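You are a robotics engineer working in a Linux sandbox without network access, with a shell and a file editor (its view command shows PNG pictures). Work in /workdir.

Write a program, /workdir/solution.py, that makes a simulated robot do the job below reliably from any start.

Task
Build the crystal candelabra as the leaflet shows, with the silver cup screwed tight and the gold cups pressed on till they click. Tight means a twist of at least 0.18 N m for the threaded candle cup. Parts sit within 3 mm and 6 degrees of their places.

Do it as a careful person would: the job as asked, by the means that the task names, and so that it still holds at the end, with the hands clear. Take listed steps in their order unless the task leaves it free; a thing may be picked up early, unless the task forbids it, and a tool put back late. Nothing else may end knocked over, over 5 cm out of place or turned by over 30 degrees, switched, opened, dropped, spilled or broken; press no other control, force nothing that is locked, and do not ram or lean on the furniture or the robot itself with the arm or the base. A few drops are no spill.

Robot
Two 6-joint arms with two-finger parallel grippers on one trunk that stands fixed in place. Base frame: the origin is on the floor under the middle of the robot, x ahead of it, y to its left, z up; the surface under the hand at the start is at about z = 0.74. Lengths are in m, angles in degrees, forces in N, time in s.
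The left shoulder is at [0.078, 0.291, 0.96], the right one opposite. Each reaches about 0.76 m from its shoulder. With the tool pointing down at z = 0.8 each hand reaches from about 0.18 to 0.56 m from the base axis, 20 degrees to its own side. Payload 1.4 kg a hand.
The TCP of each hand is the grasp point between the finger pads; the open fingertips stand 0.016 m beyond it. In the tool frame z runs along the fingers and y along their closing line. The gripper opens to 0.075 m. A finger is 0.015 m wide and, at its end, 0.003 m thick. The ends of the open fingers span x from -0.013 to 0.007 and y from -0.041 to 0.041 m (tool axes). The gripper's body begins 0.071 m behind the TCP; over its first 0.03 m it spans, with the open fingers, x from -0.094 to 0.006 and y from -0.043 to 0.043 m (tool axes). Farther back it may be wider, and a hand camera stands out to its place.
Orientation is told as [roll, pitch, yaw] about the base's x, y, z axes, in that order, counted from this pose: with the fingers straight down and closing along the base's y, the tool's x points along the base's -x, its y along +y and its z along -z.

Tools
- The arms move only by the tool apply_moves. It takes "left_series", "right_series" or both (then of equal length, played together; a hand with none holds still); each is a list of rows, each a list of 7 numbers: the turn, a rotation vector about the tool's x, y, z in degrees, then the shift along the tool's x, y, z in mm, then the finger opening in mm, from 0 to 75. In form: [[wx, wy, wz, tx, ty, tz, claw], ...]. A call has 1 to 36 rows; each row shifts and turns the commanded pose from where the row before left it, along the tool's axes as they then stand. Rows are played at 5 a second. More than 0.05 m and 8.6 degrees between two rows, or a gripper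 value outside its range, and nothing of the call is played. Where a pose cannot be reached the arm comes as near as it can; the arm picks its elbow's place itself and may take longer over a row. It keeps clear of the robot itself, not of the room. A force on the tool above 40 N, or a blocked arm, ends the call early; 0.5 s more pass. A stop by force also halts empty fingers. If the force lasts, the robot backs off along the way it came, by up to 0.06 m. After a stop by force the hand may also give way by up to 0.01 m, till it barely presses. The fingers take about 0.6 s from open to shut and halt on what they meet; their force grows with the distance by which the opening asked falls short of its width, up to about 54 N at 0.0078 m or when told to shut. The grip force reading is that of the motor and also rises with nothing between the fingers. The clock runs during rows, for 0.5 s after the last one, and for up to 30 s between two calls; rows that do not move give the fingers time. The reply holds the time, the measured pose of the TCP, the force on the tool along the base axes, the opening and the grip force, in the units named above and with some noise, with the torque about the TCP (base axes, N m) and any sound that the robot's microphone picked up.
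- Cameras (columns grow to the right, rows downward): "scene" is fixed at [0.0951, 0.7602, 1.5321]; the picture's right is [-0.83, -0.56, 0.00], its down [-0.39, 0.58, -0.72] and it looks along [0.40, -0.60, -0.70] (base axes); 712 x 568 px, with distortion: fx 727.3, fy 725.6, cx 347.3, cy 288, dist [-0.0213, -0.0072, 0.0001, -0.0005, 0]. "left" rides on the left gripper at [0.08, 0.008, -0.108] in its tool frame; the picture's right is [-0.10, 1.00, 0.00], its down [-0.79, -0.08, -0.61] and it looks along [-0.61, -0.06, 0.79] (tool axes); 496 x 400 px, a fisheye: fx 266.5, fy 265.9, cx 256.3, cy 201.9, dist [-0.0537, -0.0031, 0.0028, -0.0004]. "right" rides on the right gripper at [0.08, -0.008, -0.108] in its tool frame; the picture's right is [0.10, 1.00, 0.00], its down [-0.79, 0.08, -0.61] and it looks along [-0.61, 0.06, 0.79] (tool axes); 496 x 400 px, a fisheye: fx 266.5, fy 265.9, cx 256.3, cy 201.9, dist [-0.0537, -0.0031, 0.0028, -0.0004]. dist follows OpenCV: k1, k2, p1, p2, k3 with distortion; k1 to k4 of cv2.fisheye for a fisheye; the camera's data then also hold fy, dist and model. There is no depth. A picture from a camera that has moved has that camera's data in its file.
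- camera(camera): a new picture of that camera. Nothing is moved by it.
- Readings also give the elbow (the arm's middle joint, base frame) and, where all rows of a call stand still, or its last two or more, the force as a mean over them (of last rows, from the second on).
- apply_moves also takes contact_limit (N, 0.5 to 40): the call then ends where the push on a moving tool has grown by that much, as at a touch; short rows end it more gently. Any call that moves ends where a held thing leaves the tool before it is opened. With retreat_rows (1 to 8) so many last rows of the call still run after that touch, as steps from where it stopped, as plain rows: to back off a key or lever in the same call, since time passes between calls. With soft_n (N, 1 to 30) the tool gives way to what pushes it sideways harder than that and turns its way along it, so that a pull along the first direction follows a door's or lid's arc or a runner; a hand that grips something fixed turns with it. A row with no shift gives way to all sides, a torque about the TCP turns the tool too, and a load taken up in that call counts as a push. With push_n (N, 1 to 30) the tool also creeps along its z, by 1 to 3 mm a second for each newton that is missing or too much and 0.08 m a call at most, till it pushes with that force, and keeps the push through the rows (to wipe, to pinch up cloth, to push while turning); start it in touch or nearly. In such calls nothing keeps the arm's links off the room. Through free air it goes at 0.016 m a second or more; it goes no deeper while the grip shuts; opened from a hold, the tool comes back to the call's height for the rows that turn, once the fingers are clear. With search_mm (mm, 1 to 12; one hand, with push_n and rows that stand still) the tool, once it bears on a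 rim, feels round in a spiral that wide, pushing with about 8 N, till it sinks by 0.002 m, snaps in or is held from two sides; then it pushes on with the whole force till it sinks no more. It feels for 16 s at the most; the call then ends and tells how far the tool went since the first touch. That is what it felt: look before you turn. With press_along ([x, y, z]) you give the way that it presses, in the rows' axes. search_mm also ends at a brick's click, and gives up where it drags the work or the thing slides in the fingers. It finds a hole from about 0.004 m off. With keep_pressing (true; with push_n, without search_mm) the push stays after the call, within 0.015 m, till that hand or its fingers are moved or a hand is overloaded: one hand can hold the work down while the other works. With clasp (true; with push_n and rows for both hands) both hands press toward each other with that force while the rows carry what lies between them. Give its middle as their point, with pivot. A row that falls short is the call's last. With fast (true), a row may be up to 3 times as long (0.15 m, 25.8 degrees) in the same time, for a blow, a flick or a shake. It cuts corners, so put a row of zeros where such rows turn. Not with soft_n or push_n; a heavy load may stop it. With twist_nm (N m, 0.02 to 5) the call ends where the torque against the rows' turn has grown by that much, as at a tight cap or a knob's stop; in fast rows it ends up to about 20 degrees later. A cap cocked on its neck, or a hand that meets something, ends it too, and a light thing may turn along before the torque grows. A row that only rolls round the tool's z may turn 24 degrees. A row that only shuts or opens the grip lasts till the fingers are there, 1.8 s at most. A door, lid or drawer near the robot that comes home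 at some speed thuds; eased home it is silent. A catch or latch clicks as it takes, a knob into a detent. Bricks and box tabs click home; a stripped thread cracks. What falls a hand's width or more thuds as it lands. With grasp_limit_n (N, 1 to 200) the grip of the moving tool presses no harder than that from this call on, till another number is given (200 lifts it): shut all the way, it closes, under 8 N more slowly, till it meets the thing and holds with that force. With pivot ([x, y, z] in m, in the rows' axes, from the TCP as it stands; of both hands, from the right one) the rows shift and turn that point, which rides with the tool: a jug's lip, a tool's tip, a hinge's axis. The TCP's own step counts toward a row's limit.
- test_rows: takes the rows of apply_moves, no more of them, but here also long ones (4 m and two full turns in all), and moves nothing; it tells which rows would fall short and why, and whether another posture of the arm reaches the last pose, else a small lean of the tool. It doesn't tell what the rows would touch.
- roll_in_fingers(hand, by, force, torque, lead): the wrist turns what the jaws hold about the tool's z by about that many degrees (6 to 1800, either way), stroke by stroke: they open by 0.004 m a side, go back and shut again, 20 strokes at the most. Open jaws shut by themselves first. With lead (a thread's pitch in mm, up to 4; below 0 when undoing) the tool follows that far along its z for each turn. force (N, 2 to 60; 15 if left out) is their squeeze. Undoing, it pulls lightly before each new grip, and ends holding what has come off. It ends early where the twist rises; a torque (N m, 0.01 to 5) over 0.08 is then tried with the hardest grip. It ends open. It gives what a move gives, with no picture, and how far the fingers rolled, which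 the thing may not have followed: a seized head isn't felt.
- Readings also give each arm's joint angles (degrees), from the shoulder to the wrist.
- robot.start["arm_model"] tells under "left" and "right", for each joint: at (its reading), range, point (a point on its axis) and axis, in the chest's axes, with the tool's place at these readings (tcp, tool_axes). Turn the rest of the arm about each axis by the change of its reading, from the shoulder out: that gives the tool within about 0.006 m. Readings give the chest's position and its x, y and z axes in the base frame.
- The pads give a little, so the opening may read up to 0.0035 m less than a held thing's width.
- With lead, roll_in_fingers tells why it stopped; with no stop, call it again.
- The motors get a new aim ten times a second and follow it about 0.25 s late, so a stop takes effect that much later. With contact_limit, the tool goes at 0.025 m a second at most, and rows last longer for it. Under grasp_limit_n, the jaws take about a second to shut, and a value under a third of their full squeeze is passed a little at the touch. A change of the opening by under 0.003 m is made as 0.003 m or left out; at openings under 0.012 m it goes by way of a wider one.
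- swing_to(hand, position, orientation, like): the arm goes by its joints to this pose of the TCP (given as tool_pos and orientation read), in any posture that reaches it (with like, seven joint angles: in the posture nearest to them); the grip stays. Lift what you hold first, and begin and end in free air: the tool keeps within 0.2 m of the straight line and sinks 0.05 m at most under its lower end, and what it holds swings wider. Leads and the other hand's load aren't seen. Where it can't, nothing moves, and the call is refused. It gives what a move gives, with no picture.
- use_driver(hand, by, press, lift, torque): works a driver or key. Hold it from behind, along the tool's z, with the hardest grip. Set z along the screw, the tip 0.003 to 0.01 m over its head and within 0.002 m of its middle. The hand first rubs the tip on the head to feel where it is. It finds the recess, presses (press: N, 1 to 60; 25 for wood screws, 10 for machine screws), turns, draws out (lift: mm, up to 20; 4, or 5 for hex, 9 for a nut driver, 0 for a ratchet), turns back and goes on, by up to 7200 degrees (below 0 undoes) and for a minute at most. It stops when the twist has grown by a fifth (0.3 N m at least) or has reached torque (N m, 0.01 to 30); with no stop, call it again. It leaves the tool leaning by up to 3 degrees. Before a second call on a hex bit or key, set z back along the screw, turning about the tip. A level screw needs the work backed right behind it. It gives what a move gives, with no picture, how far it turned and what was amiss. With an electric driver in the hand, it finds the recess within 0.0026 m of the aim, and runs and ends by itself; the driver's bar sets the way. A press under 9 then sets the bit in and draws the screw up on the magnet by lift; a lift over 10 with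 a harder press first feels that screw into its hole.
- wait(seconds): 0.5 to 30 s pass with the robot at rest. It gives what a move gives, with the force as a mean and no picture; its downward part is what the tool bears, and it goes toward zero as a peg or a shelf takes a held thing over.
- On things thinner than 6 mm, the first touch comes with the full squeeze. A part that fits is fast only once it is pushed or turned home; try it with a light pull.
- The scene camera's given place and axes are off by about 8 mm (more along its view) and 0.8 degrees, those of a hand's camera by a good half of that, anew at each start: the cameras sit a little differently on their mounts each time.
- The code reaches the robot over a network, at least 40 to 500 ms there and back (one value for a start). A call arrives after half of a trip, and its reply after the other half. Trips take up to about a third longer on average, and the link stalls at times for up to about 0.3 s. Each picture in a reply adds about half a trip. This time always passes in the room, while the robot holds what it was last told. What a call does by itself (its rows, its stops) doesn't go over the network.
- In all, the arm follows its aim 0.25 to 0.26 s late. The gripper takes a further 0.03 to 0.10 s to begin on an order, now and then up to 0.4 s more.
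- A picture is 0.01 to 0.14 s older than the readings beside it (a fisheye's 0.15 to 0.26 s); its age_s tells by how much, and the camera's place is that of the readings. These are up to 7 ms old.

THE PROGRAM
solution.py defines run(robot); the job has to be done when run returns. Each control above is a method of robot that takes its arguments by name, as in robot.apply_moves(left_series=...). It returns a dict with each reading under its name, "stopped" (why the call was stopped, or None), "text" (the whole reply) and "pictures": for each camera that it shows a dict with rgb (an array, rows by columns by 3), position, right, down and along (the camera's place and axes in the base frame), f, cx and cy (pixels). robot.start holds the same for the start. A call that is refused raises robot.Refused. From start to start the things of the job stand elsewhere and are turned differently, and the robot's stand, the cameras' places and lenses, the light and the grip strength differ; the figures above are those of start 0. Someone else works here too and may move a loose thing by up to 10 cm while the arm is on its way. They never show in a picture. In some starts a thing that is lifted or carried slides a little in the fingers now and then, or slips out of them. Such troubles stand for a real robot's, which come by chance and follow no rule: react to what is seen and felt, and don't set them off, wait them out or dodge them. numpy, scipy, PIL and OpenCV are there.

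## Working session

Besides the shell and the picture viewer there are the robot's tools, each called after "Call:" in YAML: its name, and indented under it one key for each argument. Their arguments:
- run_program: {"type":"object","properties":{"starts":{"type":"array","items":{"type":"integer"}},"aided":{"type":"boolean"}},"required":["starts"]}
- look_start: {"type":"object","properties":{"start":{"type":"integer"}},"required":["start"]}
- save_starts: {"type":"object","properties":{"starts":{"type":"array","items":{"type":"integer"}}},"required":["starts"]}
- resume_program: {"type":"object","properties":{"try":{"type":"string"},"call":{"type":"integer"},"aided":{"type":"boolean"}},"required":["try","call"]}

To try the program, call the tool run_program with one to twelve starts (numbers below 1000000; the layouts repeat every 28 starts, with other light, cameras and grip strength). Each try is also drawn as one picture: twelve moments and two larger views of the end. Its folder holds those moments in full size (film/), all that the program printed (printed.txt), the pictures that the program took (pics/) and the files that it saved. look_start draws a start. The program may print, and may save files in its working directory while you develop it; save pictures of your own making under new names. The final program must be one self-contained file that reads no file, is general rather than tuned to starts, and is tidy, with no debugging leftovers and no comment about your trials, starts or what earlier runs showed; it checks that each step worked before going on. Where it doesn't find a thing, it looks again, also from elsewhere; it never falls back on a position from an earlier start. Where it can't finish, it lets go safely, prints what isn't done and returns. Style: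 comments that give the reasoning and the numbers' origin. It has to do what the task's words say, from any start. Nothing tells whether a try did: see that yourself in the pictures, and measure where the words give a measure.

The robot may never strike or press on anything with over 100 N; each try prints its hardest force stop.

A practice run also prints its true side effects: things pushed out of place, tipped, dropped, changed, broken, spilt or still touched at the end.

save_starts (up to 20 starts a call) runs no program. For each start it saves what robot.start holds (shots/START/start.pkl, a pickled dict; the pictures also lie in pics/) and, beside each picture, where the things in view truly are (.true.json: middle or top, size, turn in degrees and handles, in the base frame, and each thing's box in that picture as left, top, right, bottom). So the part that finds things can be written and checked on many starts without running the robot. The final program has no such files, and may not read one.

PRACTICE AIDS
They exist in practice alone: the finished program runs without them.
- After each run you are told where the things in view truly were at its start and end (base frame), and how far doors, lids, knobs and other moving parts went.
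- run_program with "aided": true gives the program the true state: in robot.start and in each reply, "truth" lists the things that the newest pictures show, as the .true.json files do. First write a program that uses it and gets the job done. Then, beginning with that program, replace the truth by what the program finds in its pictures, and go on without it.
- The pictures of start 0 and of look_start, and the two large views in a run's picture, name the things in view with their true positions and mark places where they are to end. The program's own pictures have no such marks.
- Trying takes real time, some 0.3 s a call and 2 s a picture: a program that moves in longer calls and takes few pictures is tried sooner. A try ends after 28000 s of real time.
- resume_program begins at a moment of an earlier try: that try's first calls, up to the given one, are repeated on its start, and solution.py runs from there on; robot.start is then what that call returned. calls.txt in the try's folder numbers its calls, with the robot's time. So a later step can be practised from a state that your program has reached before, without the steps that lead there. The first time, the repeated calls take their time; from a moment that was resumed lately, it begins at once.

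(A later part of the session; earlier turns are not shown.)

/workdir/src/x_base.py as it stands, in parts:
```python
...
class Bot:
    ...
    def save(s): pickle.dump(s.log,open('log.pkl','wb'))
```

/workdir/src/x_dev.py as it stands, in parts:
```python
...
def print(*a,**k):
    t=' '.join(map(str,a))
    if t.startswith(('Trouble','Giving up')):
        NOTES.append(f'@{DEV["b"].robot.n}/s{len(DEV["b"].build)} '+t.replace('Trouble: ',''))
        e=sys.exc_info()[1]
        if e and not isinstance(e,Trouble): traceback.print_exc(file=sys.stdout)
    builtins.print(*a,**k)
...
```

View /workdir/tmp/a.png

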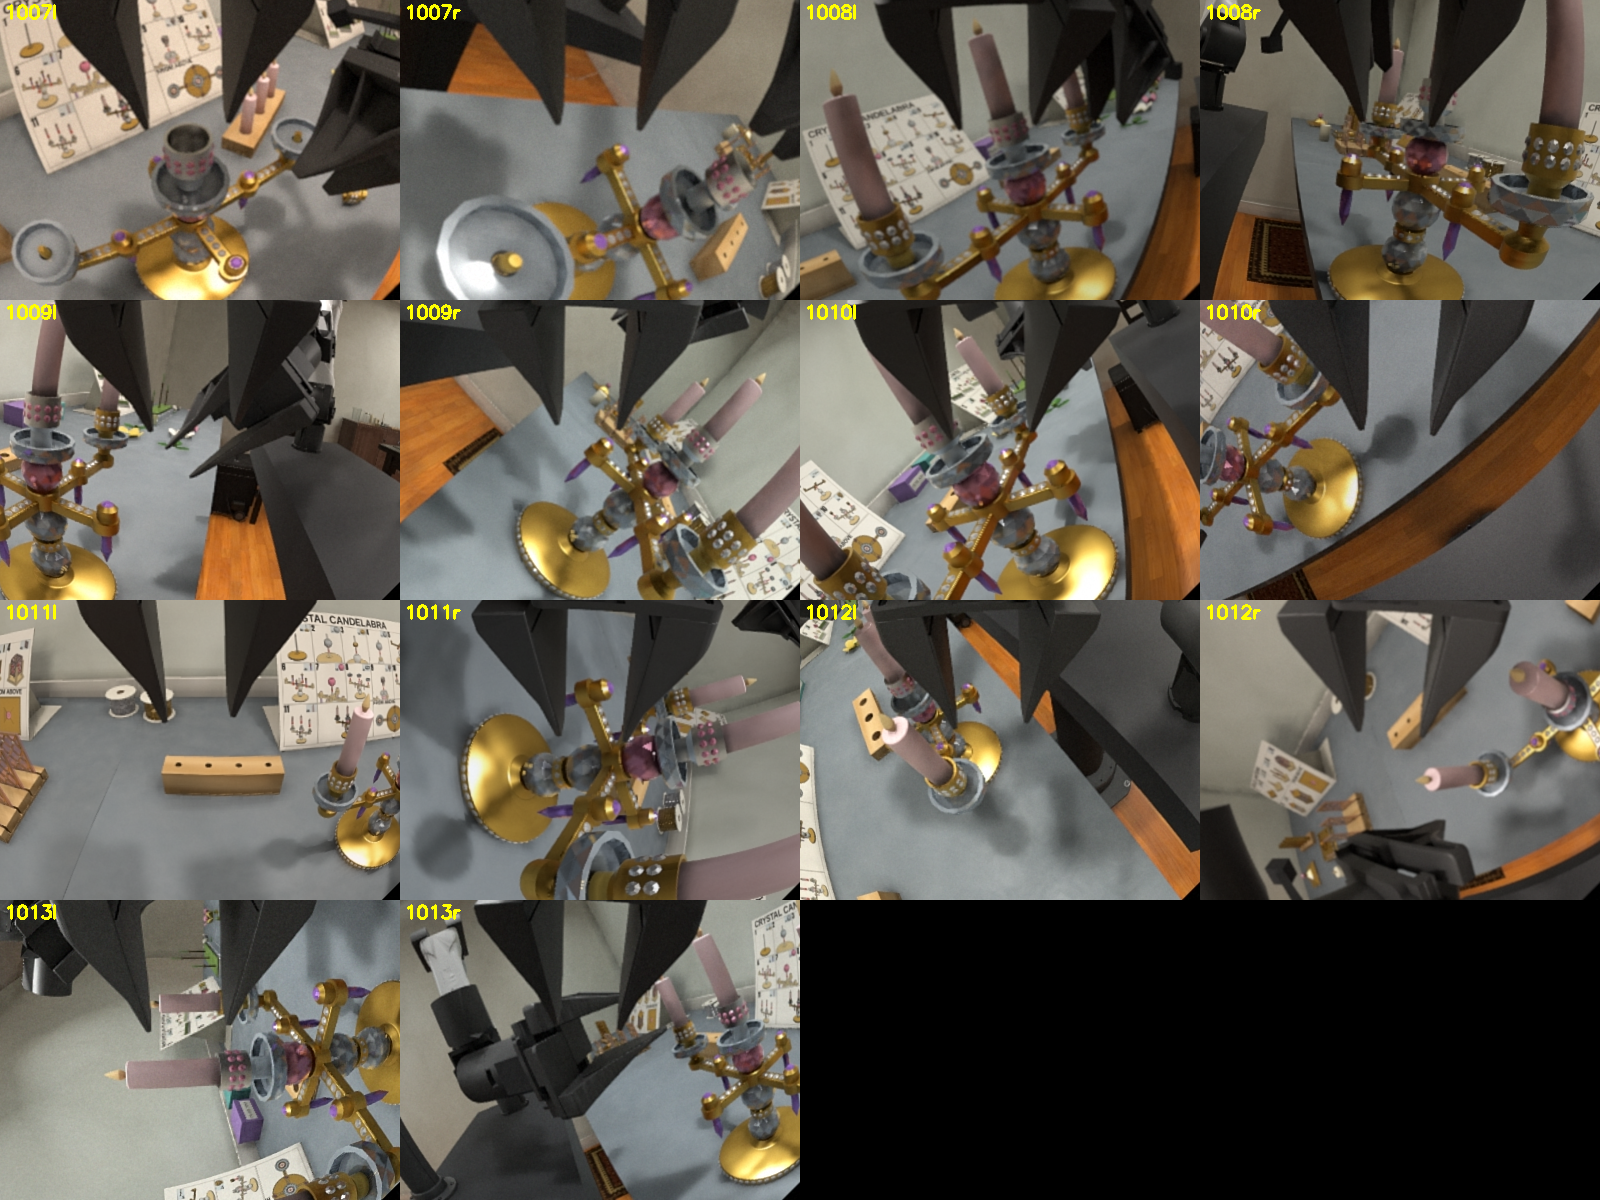

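Call:
run_program:
  starts: [1007,1014,1015,1016,1017,1018,1019]

```text
start 1007: the program ran to its end; ended at 1305 s after 899 calls; force stops 0; side effects: none; picture: runs/064_start1007/film.png
truly, at the start (base frame, m): candelabra foot middle [0.561, 0.029, 0.825], turned 140.0 degrees; large crystal ball middle [0.703, 0.424, 0.757], turned 23.0 degrees; spacer ring middle [0.648, 0.526, 0.747], turned 76.0 degrees; large crystal ball middle [0.39, 0.155, 0.757], turned -161.0 degrees; cross arm middle [0.345, 0.332, 0.761], turned -89.0 degrees; small crystal ball middle [0.469, 0.202, 0.755], turned -2.0 degrees; drip dish middle [0.291, 0.016, 0.746], turned -88.0 degrees; drip dish middle [0.408, -0.058, 0.746], turned 103.0 degrees; drip dish middle [0.456, -0.173, 0.746], turned 15.0 degrees; taper candle middle [0.575, -0.139, 0.798], turned -69.0 degrees; taper candle middle [0.597, -0.197, 0.798], turned -69.0 degrees; taper candle middle [0.619, -0.255, 0.798], turned -69.0 degrees; crystal drop middle [0.423, 0.08, 0.746], turned -61.0 degrees; crystal drop middle [0.496, 0.393, 0.746], turned 5.0 degrees; crystal drop middle [0.476, 0.499, 0.746], turned 117.0 degrees; crystal drop middle [0.453, 0.284, 0.746], turned 173.0 degrees
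truly, at the end (base frame, m): candelabra foot middle [0.329, 0.063, 0.825], turned 162.0 degrees; large crystal ball middle [0.329, 0.062, 0.831], turned 12.0 degrees; spacer ring middle [0.328, 0.063, 0.807], turned 15.0 degrees; large crystal ball middle [0.329, 0.063, 0.783], turned 176.0 degrees; cross arm middle [0.328, 0.062, 0.869], turned -91.0 degrees; small crystal ball middle [0.329, 0.062, 0.879], turned -23.0 degrees; drip dish middle [0.329, 0.062, 0.9], turned -89.0 degrees; drip dish middle [0.326, -0.058, 0.882], turned 113.0 degrees; drip dish middle [0.331, 0.182, 0.882], turned 53.0 degrees; taper candle middle [0.329, 0.062, 0.971], turned -40.0 degrees; taper candle middle [0.331, 0.182, 0.947], turned -20.0 degrees; taper candle middle [0.326, -0.057, 0.947], turned -31.0 degrees; crystal drop middle [0.269, 0.065, 0.841], turned 143.0 degrees; crystal drop middle [0.388, 0.062, 0.841], turned 45.0 degrees; crystal drop middle [0.327, 0.003, 0.841], turned 67.0 degrees; crystal drop middle [0.33, 0.123, 0.841], turned 42.0 degrees
The twist on the silver cup reads 0.54 N m.
The gold cup has clicked.
The gold cup has clicked.
The candelabra is built.

start 1014: the program ran to its end; ended at 1900 s after 1000 calls; force stops 0; side effects: none; picture: runs/064_start1014/film.png
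truly, at the start (base frame, m): candelabra foot middle [0.41, 0.09, 0.825], turned -90.0 degrees; large crystal ball middle [0.591, 0.443, 0.757], turned -154.0 degrees; spacer ring middle [0.558, -0.015, 0.747], turned 102.0 degrees; large crystal ball middle [0.274, 0.179, 0.757], turned -116.0 degrees; cross arm middle [0.246, 0.363, 0.761], turned -91.0 degrees; small crystal ball middle [0.535, 0.063, 0.755], turned -161.0 degrees; drip dish middle [0.314, -0.053, 0.746], turned -137.0 degrees; drip dish middle [0.451, -0.02, 0.746], turned -87.0 degrees; drip dish middle [0.262, -0.286, 0.746], turned 59.0 degrees; taper candle middle [0.463, -0.106, 0.798], turned -83.0 degrees; taper candle middle [0.471, -0.167, 0.798], turned -83.0 degrees; taper candle middle [0.478, -0.229, 0.798], turned -83.0 degrees; crystal drop middle [0.395, 0.254, 0.746], turned 9.0 degrees; crystal drop middle [0.538, 0.347, 0.746], turned 41.0 degrees; crystal drop middle [0.376, 0.345, 0.746], turned 18.0 degrees; crystal drop middle [0.508, 0.202, 0.746], turned 112.0 degrees
truly, at the end (base frame, m): candelabra foot middle [0.319, 0.079, 0.825], turned -66.0 degrees; large crystal ball middle [0.318, 0.079, 0.831], turned -175.0 degrees; spacer ring middle [0.318, 0.079, 0.807], turned 103.0 degrees; large crystal ball middle [0.318, 0.078, 0.783], turned -135.0 degrees; cross arm middle [0.318, 0.079, 0.869], turned -90.0 degrees; small crystal ball middle [0.318, 0.078, 0.879], turned 177.0 degrees; drip dish middle [0.318, -0.04, 0.882], turned -120.0 degrees; drip dish middle [0.318, 0.199, 0.882], turned -37.0 degrees; drip dish middle [0.318, 0.079, 0.9], turned 97.0 degrees; taper candle middle [0.319, -0.041, 0.947], turned -60.0 degrees; taper candle middle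 [0.319, 0.199, 0.947], turned -41.0 degrees; taper candle middle [0.319, 0.078, 0.971], turned -30.0 degrees; crystal drop middle [0.318, 0.139, 0.841], turned 35.0 degrees; crystal drop middle [0.257, 0.079, 0.841], turned -17.0 degrees; crystal drop middle [0.379, 0.079, 0.841], turned 72.0 degrees; crystal drop middle [0.319, 0.019, 0.841], turned -19.0 degrees
The twist on the silver cup reads 0.50 N m.
Trouble: the gold cup is no longer where it was.
The gold cup has clicked.
Trouble: the left hand is held back by 18 mm.
The gold cup has clicked.
The candelabra is built.

start 1015: the program ran to its end; ended at 1518 s after 981 calls; force stops 0; side effects: none; picture: runs/064_start1015/film.png
truly, at the start (base frame, m): candelabra foot middle [0.455, 0.094, 0.825], turned -91.0 degrees; large crystal ball middle [0.429, 0.567, 0.757], turned 108.0 degrees; spacer ring middle [0.506, 0.209, 0.747], turned -80.0 degrees; large crystal ball middle [0.707, 0.346, 0.757], turned 171.0 degrees; cross arm middle [0.303, 0.362, 0.761], turned -85.0 degrees; small crystal ball middle [0.638, 0.351, 0.755], turned -159.0 degrees; drip dish middle [0.238, -0.109, 0.746], turned 93.0 degrees; drip dish middle [0.382, -0.23, 0.746], turned -85.0 degrees; drip dish middle [0.276, -0.292, 0.746], turned -70.0 degrees; taper candle middle [0.584, -0.142, 0.798], turned -87.0 degrees; taper candle middle [0.587, -0.204, 0.798], turned -87.0 degrees; taper candle middle [0.59, -0.266, 0.798], turned -87.0 degrees; crystal drop middle [0.457, 0.392, 0.746], turned 131.0 degrees; crystal drop middle [0.429, 0.468, 0.746], turned -172.0 degrees; crystal drop middle [0.588, 0.203, 0.746], turned -146.0 degrees; crystal drop middle [0.326, 0.11, 0.746], turned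 67.0 degrees
truly, at the end (base frame, m): candelabra foot middle [0.423, 0.152, 0.825], turned -75.0 degrees; large crystal ball middle [0.423, 0.152, 0.783], turned 44.0 degrees; spacer ring middle [0.423, 0.153, 0.807], turned -94.0 degrees; large crystal ball middle [0.423, 0.153, 0.831], turned -170.0 degrees; cross arm middle [0.423, 0.152, 0.869], turned -96.0 degrees; small crystal ball middle [0.423, 0.153, 0.879], turned 177.0 degrees; drip dish middle [0.411, 0.033, 0.882], turned 180.0 degrees; drip dish middle [0.422, 0.153, 0.9], turned -48.0 degrees; drip dish middle [0.434, 0.272, 0.882], turned -4.0 degrees; taper candle middle [0.434, 0.272, 0.947], turned -39.0 degrees; taper candle middle [0.411, 0.034, 0.947], turned -50.0 degrees; taper candle middle [0.423, 0.152, 0.971], turned -40.0 degrees; crystal drop middle [0.417, 0.094, 0.841], turned 80.0 degrees; crystal drop middle [0.482, 0.147, 0.841], turned 100.0 degrees; crystal drop middle [0.362, 0.158, 0.841], turned 144.0 degrees; crystal drop middle [0.428, 0.213, 0.841], turned 84.0 degrees
The twist on the silver cup reads 0.45 N m.
The gold cup has clicked.
The gold cup has clicked.
The candelabra is built.

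start 1016: the program ran to its end; ended at 4023 s after 2441 calls; force stops 0; side effects: none; picture: runs/064_start1016/film.png
truly, at the start (base frame, m): candelabra foot middle [0.466, -0.003, 0.825], turned -86.0 degrees; large crystal ball middle [0.67, 0.268, 0.757], turned -123.0 degrees; spacer ring middle [0.346, -0.205, 0.747], turned 101.0 degrees; large crystal ball middle [0.362, -0.137, 0.757], turned -98.0 degrees; cross arm middle [0.378, 0.324, 0.761], turned 84.0 degrees; small crystal ball middle [0.332, 0.126, 0.755], turned 129.0 degrees; drip dish middle [0.258, -0.092, 0.746], turned -110.0 degrees; drip dish middle [0.512, -0.129, 0.746], turned -96.0 degrees; drip dish middle [0.334, -0.452, 0.746], turned 106.0 degrees; taper candle middle [0.535, -0.232, 0.798], turned -103.0 degrees; taper candle middle [0.521, -0.293, 0.798], turned -103.0 degrees; taper candle middle [0.507, -0.353, 0.798], turned -103.0 degrees; crystal drop middle [0.638, 0.368, 0.746], turned 58.0 degrees; crystal drop middle [0.336, 0.053, 0.746], turned -74.0 degrees; crystal drop middle [0.6, 0.107, 0.746], turned -70.0 degrees; crystal drop middle [0.587, 0.192, 0.746], turned 33.0 degrees
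truly, at the end (base frame, m): candelabra foot middle [0.419, 0.118, 0.825], turned -65.0 degrees; large crystal ball middle [0.419, 0.118, 0.831], turned -155.0 degrees; spacer ring middle [0.418, 0.118, 0.807], turned 133.0 degrees; large crystal ball middle [0.419, 0.119, 0.783], turned -68.0 degrees; cross arm middle [0.419, 0.118, 0.869], turned 90.0 degrees; small crystal ball middle [0.419, 0.118, 0.879], turned 72.0 degrees; drip dish middle [0.368, 0.06, 0.755], turned -62.0 degrees; drip dish middle [0.418, 0.118, 0.9], turned -64.0 degrees; drip dish middle [0.42, 0.238, 0.882], turned -135.0 degrees; taper candle middle [0.535, -0.232, 0.798], turned -103.0 degrees; taper candle middle [0.521, -0.293, 0.798], turned -103.0 degrees; taper candle middle [0.507, -0.353, 0.798], turned -103.0 degrees; crystal drop middle [0.418, 0.058, 0.841], turned -34.0 degrees; crystal drop middle [0.419, 0.178, 0.841], turned -94.0 degrees; crystal drop middle [0.48, 0.119, 0.841], turned 8.0 degrees; crystal drop middle [0.359, 0.118, 0.841], turned 104.0 degrees
Trouble: the drip dish slipped out of the left hand.
Trouble: the drip dish does not lie quite as was thought.
Trouble: no drip dish is to be found.
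Trouble: no drip dish is to be found.
Trouble: no drip dish is to be found.
Trouble: no drip dish is to be found.
Trouble: no drip dish is to be found.
Trouble: no drip dish is to be found.
Trouble: no drip dish is to be found.
Trouble: no drip dish is to be found.
Giving up: too many tries have failed.
Not done: 1 x drip dish, 1 x silver cup, 2 x gold cup, 3 x candle

start 1017: the program ran to its end; ended at 455 s after 285 calls; force stops 0; side effects: none; picture: runs/064_start1017/film.png
truly, at the start (base frame, m): candelabra foot middle [0.4, -0.113, 0.825], turned 88.0 degrees; large crystal ball middle [0.776, 0.164, 0.757], turned -175.0 degrees; spacer ring middle [0.563, 0.027, 0.747], turned 115.0 degrees; large crystal ball middle [0.481, 0.134, 0.757], turned 89.0 degrees; cross arm middle [0.352, 0.157, 0.761], turned 96.0 degrees; small crystal ball middle [0.662, 0.271, 0.755], turned -143.0 degrees; drip dish middle [0.605, -0.166, 0.746], turned -106.0 degrees; drip dish middle [0.446, -0.451, 0.746], turned 178.0 degrees; drip dish middle [0.468, -0.277, 0.746], turned -45.0 degrees; taper candle middle [0.576, -0.287, 0.798], turned -90.0 degrees; taper candle middle [0.576, -0.349, 0.798], turned -90.0 degrees; taper candle middle [0.577, -0.411, 0.798], turned -90.0 degrees; crystal drop middle [0.501, 0.28, 0.746], turned -169.0 degrees; crystal drop middle [0.479, 0.387, 0.746], turned 135.0 degrees; crystal drop middle [0.55, 0.208, 0.746], turned -160.0 degrees; crystal drop middle [0.649, -0.093, 0.746], turned 136.0 degrees
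truly, at the end (base frame, m): candelabra foot middle [0.379, -0.068, 0.825], turned 106.0 degrees; large crystal ball middle [0.819, 0.176, 0.757], turned -161.0 degrees; spacer ring middle [0.379, -0.068, 0.807], turned 94.0 degrees; large crystal ball middle [0.378, -0.068, 0.783], turned 59.0 degrees; cross arm middle [0.352, 0.157, 0.761], turned 96.0 degrees; small crystal ball middle [0.662, 0.271, 0.755], turned -143.0 degrees; drip dish middle [0.605, -0.166, 0.746], turned -106.0 degrees; drip dish middle [0.446, -0.451, 0.746], turned 178.0 degrees; drip dish middle [0.468, -0.277, 0.746], turned -45.0 degrees; taper candle middle [0.576, -0.287, 0.798], turned -90.0 degrees; taper candle middle [0.576, -0.349, 0.798], turned -90.0 degrees; taper candle middle [0.577, -0.411, 0.798], turned -90.0 degrees; crystal drop middle [0.501, 0.28, 0.746], turned -169.0 degrees; crystal drop middle [0.479, 0.387, 0.746], turned 135.0 degrees; crystal drop middle [0.55, 0.208, 0.746], turned -160.0 degrees; crystal drop middle [0.649, -0.093, 0.746], turned 136.0 degrees
Trouble: the foot slipped out of the right hand.
Trouble: the fingers shut to 0.0 mm on the large ball.
Trouble: no hand can get hold of the large ball.
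Trouble: no hand can get hold of the large ball.
Trouble: no hand can get hold of the large ball.
Trouble: no hand can get hold of the large ball.
Trouble: no hand can get hold of the large ball.
Trouble: no hand can get hold of the large ball.
Trouble: no hand can get hold of the large ball.
Trouble: no hand can get hold of the large ball.
Giving up: too many tries have failed.
Not done: 1 x large ball, 1 x cross arm, 4 x drop, 1 x small ball, 3 x drip dish, 1 x silver cup, 2 x gold cup, 3 x candle

start 1018: the program ran to its end; ended at 1404 s after 951 calls; force stops 0; side effects: none; picture: runs/064_start1018/film.png
truly, at the start (base frame, m): candelabra foot middle [0.534, 0.028, 0.825], turned 90.0 degrees; large crystal ball middle [0.526, 0.147, 0.757], turned 78.0 degrees; spacer ring middle [0.397, -0.008, 0.747], turned 137.0 degrees; large crystal ball middle [0.472, -0.215, 0.757], turned -89.0 degrees; cross arm middle [0.375, 0.175, 0.761], turned -90.0 degrees; small crystal ball middle [0.617, 0.415, 0.755], turned -127.0 degrees; drip dish middle [0.382, -0.214, 0.746], turned -97.0 degrees; drip dish middle [0.278, -0.229, 0.746], turned -47.0 degrees; drip dish middle [0.376, -0.407, 0.746], turned 22.0 degrees; taper candle middle [0.573, -0.168, 0.798], turned -97.0 degrees; taper candle middle [0.566, -0.23, 0.798], turned -97.0 degrees; taper candle middle [0.558, -0.291, 0.798], turned -97.0 degrees; crystal drop middle [0.36, 0.422, 0.746], turned 43.0 degrees; crystal drop middle [0.526, 0.36, 0.746], turned -81.0 degrees; crystal drop middle [0.447, 0.382, 0.746], turned -132.0 degrees; crystal drop middle [0.299, -0.021, 0.746], turned -69.0 degrees
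truly, at the end (base frame, m): candelabra foot middle [0.326, -0.037, 0.825], turned 115.0 degrees; large crystal ball middle [0.326, -0.037, 0.831], turned 28.0 degrees; spacer ring middle [0.326, -0.037, 0.807], turned 136.0 degrees; large crystal ball middle [0.326, -0.037, 0.783], turned -52.0 degrees; cross arm middle [0.326, -0.037, 0.869], turned -90.0 degrees; small crystal ball middle [0.327, -0.037, 0.879], turned 169.0 degrees; drip dish middle [0.327, 0.084, 0.882], turned -27.0 degrees; drip dish middle [0.326, -0.156, 0.882], turned -18.0 degrees; drip dish middle [0.327, -0.038, 0.9], turned 83.0 degrees; taper candle middle [0.327, -0.157, 0.947], turned -80.0 degrees; taper candle middle [0.327, 0.083, 0.947], turned -49.0 degrees; taper candle middle [0.326, -0.038, 0.971], turned -50.0 degrees; crystal drop middle [0.386, -0.037, 0.841], turned 8.0 degrees; crystal drop middle [0.266, -0.036, 0.841], turned 110.0 degrees; crystal drop middle [0.326, 0.023, 0.841], turned 23.0 degrees; crystal drop middle [0.326, -0.096, 0.841], turned -144.0 degrees
Trouble: the silver cup slipped out of the right hand.
The twist on the silver cup reads 0.57 N m.
The gold cup has clicked.
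The gold cup has clicked.
The candelabra is built.

start 1019: the program ran to its end; ended at 1551 s after 989 calls; force stops 0; side effects: none; picture: runs/064_start1019/film.png
truly, at the start (base frame, m): candelabra foot middle [0.33, -0.008, 0.825], turned 11.0 degrees; large crystal ball middle [0.576, 0.415, 0.757], turned 69.0 degrees; spacer ring middle [0.617, 0.526, 0.747], turned 39.0 degrees; large crystal ball middle [0.367, 0.13, 0.757], turned -55.0 degrees; cross arm middle [0.261, 0.369, 0.761], turned -102.0 degrees; small crystal ball middle [0.437, 0.165, 0.755], turned 169.0 degrees; drip dish middle [0.207, 0.051, 0.746], turned -4.0 degrees; drip dish middle [0.258, -0.288, 0.746], turned 132.0 degrees; drip dish middle [0.328, -0.19, 0.746], turned -36.0 degrees; taper candle middle [0.457, -0.142, 0.798], turned -88.0 degrees; taper candle middle [0.459, -0.204, 0.798], turned -88.0 degrees; taper candle middle [0.46, -0.266, 0.798], turned -88.0 degrees; crystal drop middle [0.385, 0.34, 0.746], turned 159.0 degrees; crystal drop middle [0.636, 0.415, 0.746], turned -171.0 degrees; crystal drop middle [0.267, 0.546, 0.746], turned -99.0 degrees; crystal drop middle [0.517, 0.105, 0.746], turned 176.0 degrees
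truly, at the end (base frame, m): candelabra foot middle [0.319, 0.123, 0.825], turned 40.0 degrees; large crystal ball middle [0.319, 0.123, 0.831], turned 8.0 degrees; large crystal ball middle [0.319, 0.124, 0.783], turned 67.0 degrees; cross arm middle [0.319, 0.124, 0.869], turned -93.0 degrees; drip dish middle [0.32, 0.124, 0.9], turned 26.0 degrees; drip dish middle [0.314, 0.005, 0.882], turned 163.0 degrees; drip dish middle [0.324, 0.244, 0.882], turned 13.0 degrees; taper candle middle [0.457, -0.142, 0.798], turned -88.0 degrees; taper candle middle [0.459, -0.204, 0.798], turned -88.0 degrees; taper candle middle [0.46, -0.266, 0.798], turned -88.0 degrees; crystal drop middle [0.321, 0.184, 0.841], turned 109.0 degrees; crystal drop middle [0.259, 0.128, 0.841], turned -175.0 degrees; crystal drop middle [0.316, 0.063, 0.841], turned 48.0 degrees; crystal drop middle [0.378, 0.121, 0.841], turned 60.0 degrees; threaded candle cup middle [0.319, 0.123, 0.919], turned 97.0 degrees; push-on candle cup middle [0.325, -0.002, 0.898], turned 47.0 degrees
Trouble: the large ball slipped out of the left hand.
The twist on the silver cup reads 0.47 N m.
The gold cup has clicked.
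Trouble: the gold cup is no longer where it was.
The gold cup has not clicked yet.
Trouble: the gold cup does not click.
Trouble: the gold cup does not click.
Trouble: the gold cup does not click.
Giving up: too many tries have failed.
Not done: 1 x gold cup, 3 x candle
```

```bash
cd /workdir
ls runs/064_start1019/pics/*.png | sed 's/.*\///' | tail -42 | tr '\n' ' '; tail -120 runs/064_start1019/calls.txt | awk '{printf "%s:%s:%s ", $1,$2,substr($4,1,3)}'
```

```text
791_right.png 795_left.png 796_right.png 800_left.png 847_left.png 848_right.png 851_right.png 854_right.png 861_right.png 865_right.png 866_left.png 874_left.png 875_right.png 880_left.png 881_right.png 884_left.png 885_right.png 890_left.png 891_right.png 902_left.png 903_right.png 908_left.png 913_left.png 916_left.png 919_left.png 922_left.png 925_left.png 937_left.png 940_left.png 944_left.png 947_left.png 953_left.png 957_left.png 958_right.png 961_left.png 962_right.png 970_left.png 971_right.png 974_left.png 975_right.png 980_left.png 981_right.png 870:1347.4:app 871:1349.3:app 872:1353.9:app 873:1357.7:app 874:1358.7:app 875:1360.3:app 876:1364.0:app 877:1365.0:wai 878:1365.1:cam 879:1369.6:app 880:1370.7:wai 881:1370.8:cam 882:1373.3:app 883:1374.4:wai 884:1374.5:cam 885:1386.1:app 886:1387.2:wai 887:1387.3:cam 888:1388.8:app 889:1390.2:app 890:1392.2:app 891:1393.8:app 892:1394.9:wai 893:1395.0:cam 894:1401.6:app 895:1404.7:app 896:1405.8:wai 897:1405.9:cam 898:1406.0:cam 899:1408.3:app 900:1409.4:wai 901:1409.5:cam 902:1409.7:cam 903:1410.9:app 904:1412.3:app 905:1413.7:app 906:1414.9:app 907:1415.9:app 908:1417.1:app 909:1418.2:wai 910:1418.3:cam 911:1418.4:cam 912:1420.8:app 913:1421.9:wai 914:1422.0:cam 915:1422.2:cam 916:1423.4:app 917:1424.8:app 918:1426.0:app 919:1427.1:wai 920:1427.2:cam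 921:1427.3:cam 922:1428.5:app 923:1429.8:app 924:1431.0:app 925:1432.2:app 926:1433.4:app 927:1434.6:app 928:1435.6:app 929:1437.2:wai 930:1438.0:app 931:1439.6:wai 932:1440.3:app 933:1441.9:wai 934:1442.7:app 935:1444.3:wai 936:1446.5:app 937:1447.3:app 938:1448.9:app 939:1450.0:wai 940:1450.1:cam 941:1450.2:cam 942:1454.8:app 943:1456.7:app 944:1457.8:wai 945:1457.8:cam 946:1458.0:cam 947:1464.2:app 948:1466.5:app 949:1467.9:app 950:1469.3:app 951:1471.9:app 952:1473.1:app 953:1474.7:app 954:1475.5:app 955:1476.3:app 956:1479.9:app 957:1485.8:app 958:1488.9:app 959:1490.0:wai 960:1490.1:cam 961:1490.2:cam 962:1497.5:app 963:1499.2:app 964:1500.6:app 965:1502.0:app 966:1505.4:app 967:1506.4:app 968:1508.0:app 969:1508.8:app 970:1509.6:app 971:1513.2:app 972:1518.3:app 973:1521.2:app 974:1522.2:wai 975:1522.3:cam 976:1522.5:cam 977:1527.6:app 978:1529.0:app 979:1530.4:app 980:1531.3:app 981:1532.3:app 982:1533.3:app 983:1538.1:app 984:1539.1:app 985:1540.7:app 986:1541.6:app 987:1542.4:app 988:1547.9:app 989:1551.2:app 
```

```bash
cd /workdir; ls runs/064_start1019/pics/*.png | sed 's/.*\///' | sort -n | tail -30 | tr '\n' ' '; cat > tmp/sheet3.py <<'E'
import sys,glob,os
from PIL import Image, ImageDraw
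run,a,b=sys.argv[1],int(sys.argv[2]),int(sys.argv[3]); c=int(sys.argv[4]) if len(sys.argv)>4 else 4
fs=sorted([f for f in glob.glob(f'runs/{run}/pics/*.png') if a<=int(os.path.basename(f).split('_')[0])<=b],key=lambda f:int(os.path.basename(f).split('_')[0]))
n=len(fs); r=(n+c-1)//c; W=1560//c; H=int(W*300/496)
im=Image.new('RGB',(c*W,r*H))
for i,f in enumerate(fs):
    t=Image.open(f).convert('RGB').rotate(180).crop((0,100,496,400)).resize((W,H)); ImageDraw.Draw(t).text((3,3),os.path.basename(f),fill=(255,255,0)); im.paste(t,((i%c)*W,(i//c)*H))
im.save('tmp/a.png'); print(n)
E
rm -f tmp/a.png; python3 tmp/sheet3.py 064_start1019 1040 1300
```

```text
903_right.png 908_left.png 913_left.png 916_left.png 919_left.png 922_left.png 925_left.png 937_left.png 940_left.png 944_left.png 947_left.png 953_left.png 957_left.png 958_right.png 961_left.png 962_right.png 970_left.png 971_right.png 974_left.png 975_right.png 980_left.png 981_right.png 1001_left.png 1002_right.png 1006_left.png 1007_right.png 1021_left.png 1022_right.png 1036_left.png 1037_right.png Traceback (most recent call last):
    fh = fp.fileno()
         ^^^^^^^^^
AttributeError: '_idat' object has no attribute 'fileno'

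During handling of the above exception, another exception occurred:

Traceback (most recent call last):
  File "/workdir/tmp/sheet3.py", line 9, in <module>
    im.save('tmp/a.png'); print(n)
    ~~~~~~~^^^^^^^^^^^^^
ValueError: cannot write empty image
```

```bash
cd /workdir; rm -f tmp/a.png; python3 tmp/sheet3.py 064_start1019 947 1022 4
```

```text
18
```

View /workdir/tmp/a.png

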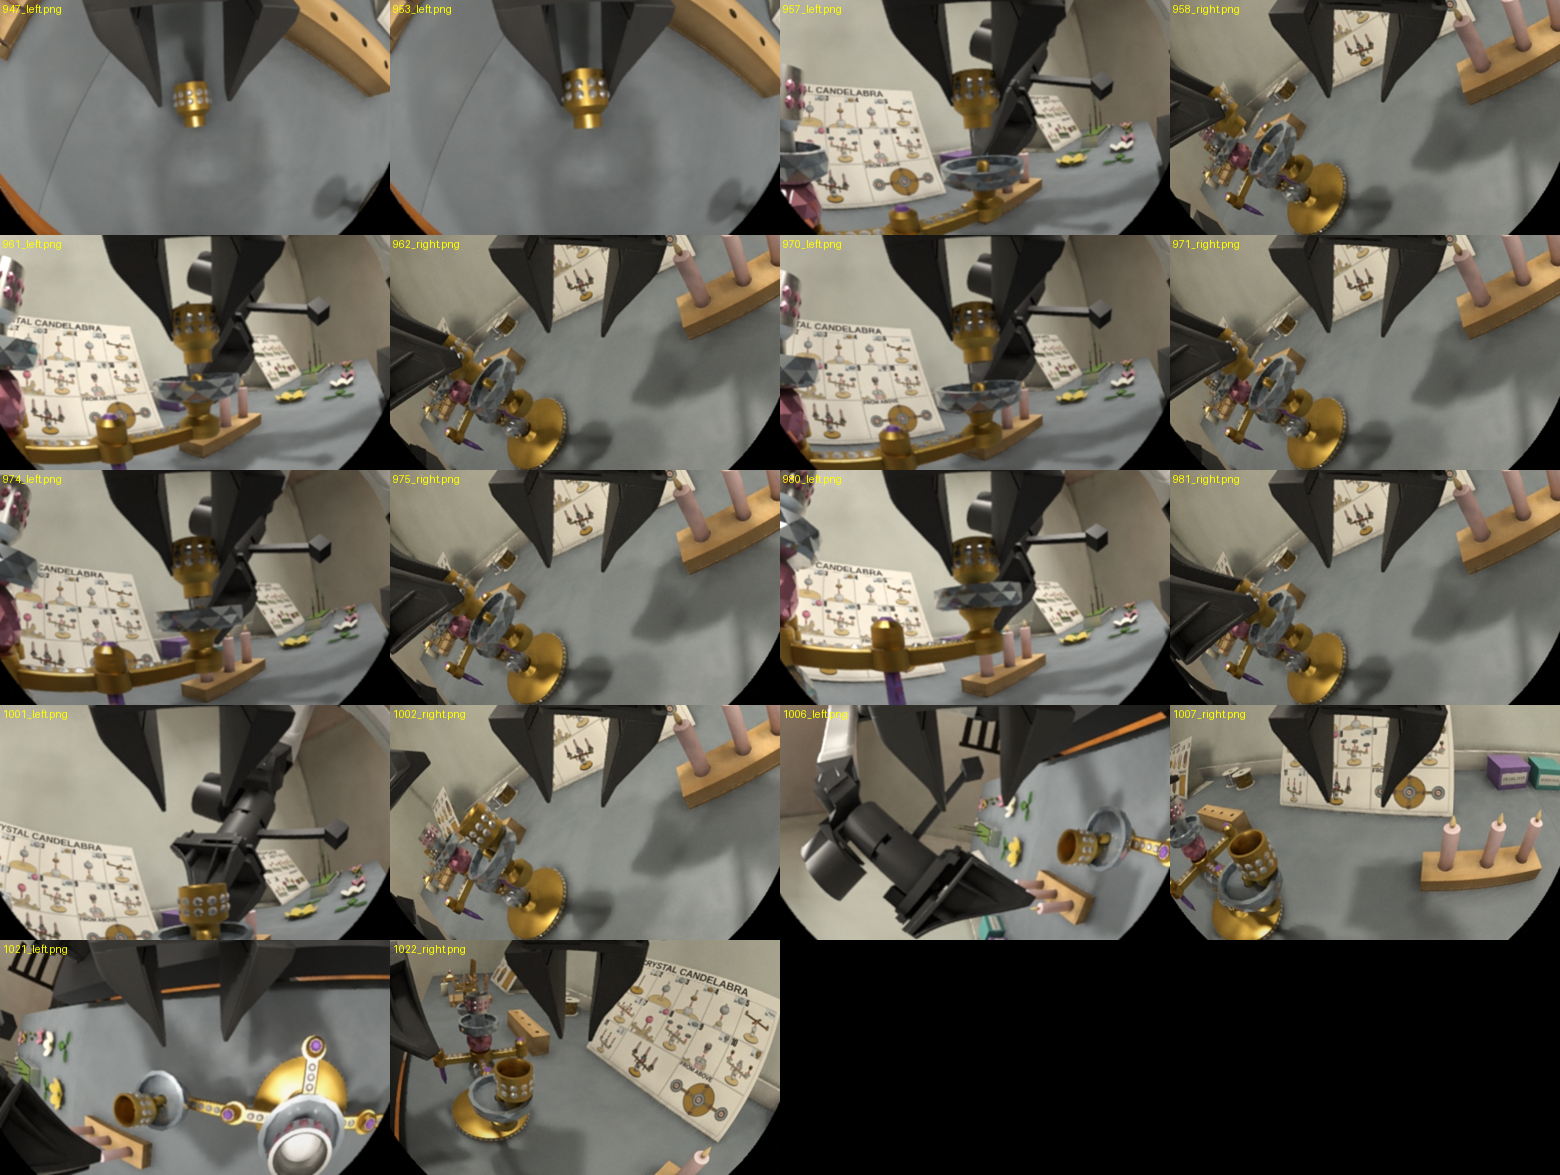

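```bash
cd /workdir; ls runs/064_start1017/pics/*.png | sed 's/.*\///;s/.png//' | sort -n | tail -22 | tr '\n' ' '; echo; grep -h "TAKE large ball at \[0.7\|TAKE small ball at \[0.7\|TAKE.* at \[0.7" runs/0[56]*/printed.txt | cut -c1-150 | sort -k7 | tail -32; grep -l "TAKE large ball at \[0.7[5-9]" runs/*/printed.txt | tr '\n' ' '
```

```text
218_left 219_right 226_left 227_right 234_left 235_right 238_left 241_left 248_left 252_left 253_right 256_left 257_right 266_left 267_right 273_left 274_right 278_left 281_left 298_left 301_left 304_left 
[300] TAKE large ball at [0.7  0.42] left cost 1.3 pitch 48 z17 spot [0. 6.] lean 48 lift 0.0
[313] TAKE large ball at [0.7  0.42] left cost 2.2 pitch 54 z17 spot [ 3.  11.5] lean 54 lift 0.0
[212] TAKE large ball at [0.78 0.16] left cost 10.7 pitch None z21 spot [ 3.73 13.9 ] lean 62 lift 0.0
[207] TAKE large ball at [0.78 0.16] left cost 5.1 pitch None z21 spot [ 2.44 11.47] lean 62 lift 3.3
[289] TAKE large ball at [0.74 0.32] left cost 2.5 pitch 54 z17 spot [ 3.  11.5] lean 54 lift 0.0
[302] TAKE large ball at [0.75 0.32] left cost 5.6 pitch 54 z17 spot [ 3.  11.5] lean 54 lift 0.0
[229] TAKE large ball at [0.71 0.34] left cost 2.0 pitch 54 z17 spot [ 3.  11.5] lean 54 lift 0.0
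[239] TAKE large ball at [0.71 0.35] left cost 2.0 pitch 54 z17 spot [ 3.  11.5] lean 54 lift 0.0
[533] TAKE small ball at [0.73 0.38] left cost 0.6 pitch 48 z15 spot [0. 6.] lean 48 lift 0.0
[538] TAKE small ball at [0.73 0.38] left cost 0.7 pitch 48 z15 spot [0. 6.] lean 48 lift 0.0
[403] TAKE drop at [0.72 0.4 ] left cost 2.6 pitch None z34 spot [ 3.93 12.95] lean 51 lift 5.0
[478] TAKE drop at [0.72 0.4 ] left cost 2.6 pitch None z40 spot [ 2.87 12.69] lean 50 lift 4.2
[456] TAKE drop at [0.72 0.4 ] left cost 2.8 pitch None z36 spot [ 4.24 13.29] lean 51 lift 4.6
[428] TAKE drop at [0.7  0.47] left cost 1.1 pitch None z30 spot [ 3.15 12.14] lean 49 lift 1.0
[508] TAKE drop at [0.71 0.34] left cost 1.2 pitch None z53 spot [ 1.1  10.98] lean 49 lift 0.7
[498] TAKE drop at [0.74 0.45] left cost 2.1 pitch None z53 spot [ 2.65 11.51] lean 50 lift 1.3
[570] TAKE drop at [0.75 0.24] left cost 2.3 pitch None z52 spot [ 2.47 11.32] lean 51 lift 2.6
[516] TAKE drop at [0.74 0.41] left cost 3.0 pitch None z52 spot [ 3.5  12.34] lean 51 lift 4.0
[478] TAKE drop at [0.7  0.29] left cost 3.2 pitch None z32 spot [ 4.16 13.52] lean 33 lift 4.3
[473] TAKE drop at [0.7  0.29] left cost 3.3 pitch None z30 spot [ 4.51 13.51] lean 34 lift 4.4
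[487] TAKE drop at [0.74 0.23] left cost 3.4 pitch None z37 spot [ 4.11 13.11] lean 53 lift 6.0
[487] TAKE drop at [0.74 0.41] left cost 4.3 pitch None z33 spot [ 4.13 13.15] lean 53 lift 7.6
runs/039_start9/printed.txt runs/046_start22/printed.txt runs/050_start37/printed.txt runs/051_start65/printed.txt runs/057_start50/printed.txt 
```

```bash
cd /workdir; for r in 039_start9 046_start22 050_start37 051_start65 057_start50; do echo "== $r"; grep -A9 "TAKE large ball at \[0.7[5-9]" runs/$r/printed.txt | grep -v "fit@" | cut -c1-210 | head -9; done; rm -f tmp/a.png; python3 tmp/sheet3.py 064_start1017 278 304 3; python3 - <<'E'
from PIL import Image
a=Image.open('/workdir/tmp/a.png'); b=Image.open('/workdir/runs/064_start1016/film.png').crop((0,600,1280,1000))
c=Image.new('RGB',(1560,a.height+400)); c.paste(a,(0,0)); c.paste(b,(0,a.height)); c.save('/workdir/tmp/a.png')
E
```

```text
== 039_start9
[149] TAKE large ball at [0.78 0.16] left cost 5.2 pitch None z21 spot [ 0.02 13.94] lean 61 lift 3.0
[159] closed True 35.8 lag [-1.05  0.51 -2.29]
[160] SETDOWN large ball
[167] set down [0.41 0.24 0.79]
[167] LOOKNEAR [0.44 0.24 0.76] ['large ball']
== 046_start22
[282] TAKE large ball at [0.75 0.32] left cost 2.5 pitch 54 z17 spot [ 3.  11.5] lean 54 lift 0.0
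[294] closed True 41.2 lag [ 1.15 -0.63  4.39]
[300] line_up left [-0.  0. -0.]
== 050_start37
[212] TAKE large ball at [0.78 0.16] left cost 10.7 pitch None z21 spot [ 3.73 13.9 ] lean 62 lift 0.0
[221] closed True 38.4 lag [-0.72  0.78 -3.16]
[222] SETDOWN large ball
[228] set down [0.4  0.23 0.78]
[228] LOOKNEAR [0.44 0.24 0.76] ['large ball']
== 051_start65
[207] TAKE large ball at [0.78 0.16] left cost 5.1 pitch None z21 spot [ 2.44 11.47] lean 62 lift 3.3
[220] closed True 39.9 lag [-1.01  0.65 -2.87]
[221] SETDOWN large ball
[226] set down [0.4  0.23 0.78]
[226] LOOKNEAR [0.44 0.24 0.76] ['large ball']
== 057_start50
[302] TAKE large ball at [0.75 0.32] left cost 5.6 pitch 54 z17 spot [ 3.  11.5] lean 54 lift 0.0
[311] closed True 41.0 lag [-1.05 -0.62 -2.71]
[317] line_up left [-0.  0.  0.]
5
```

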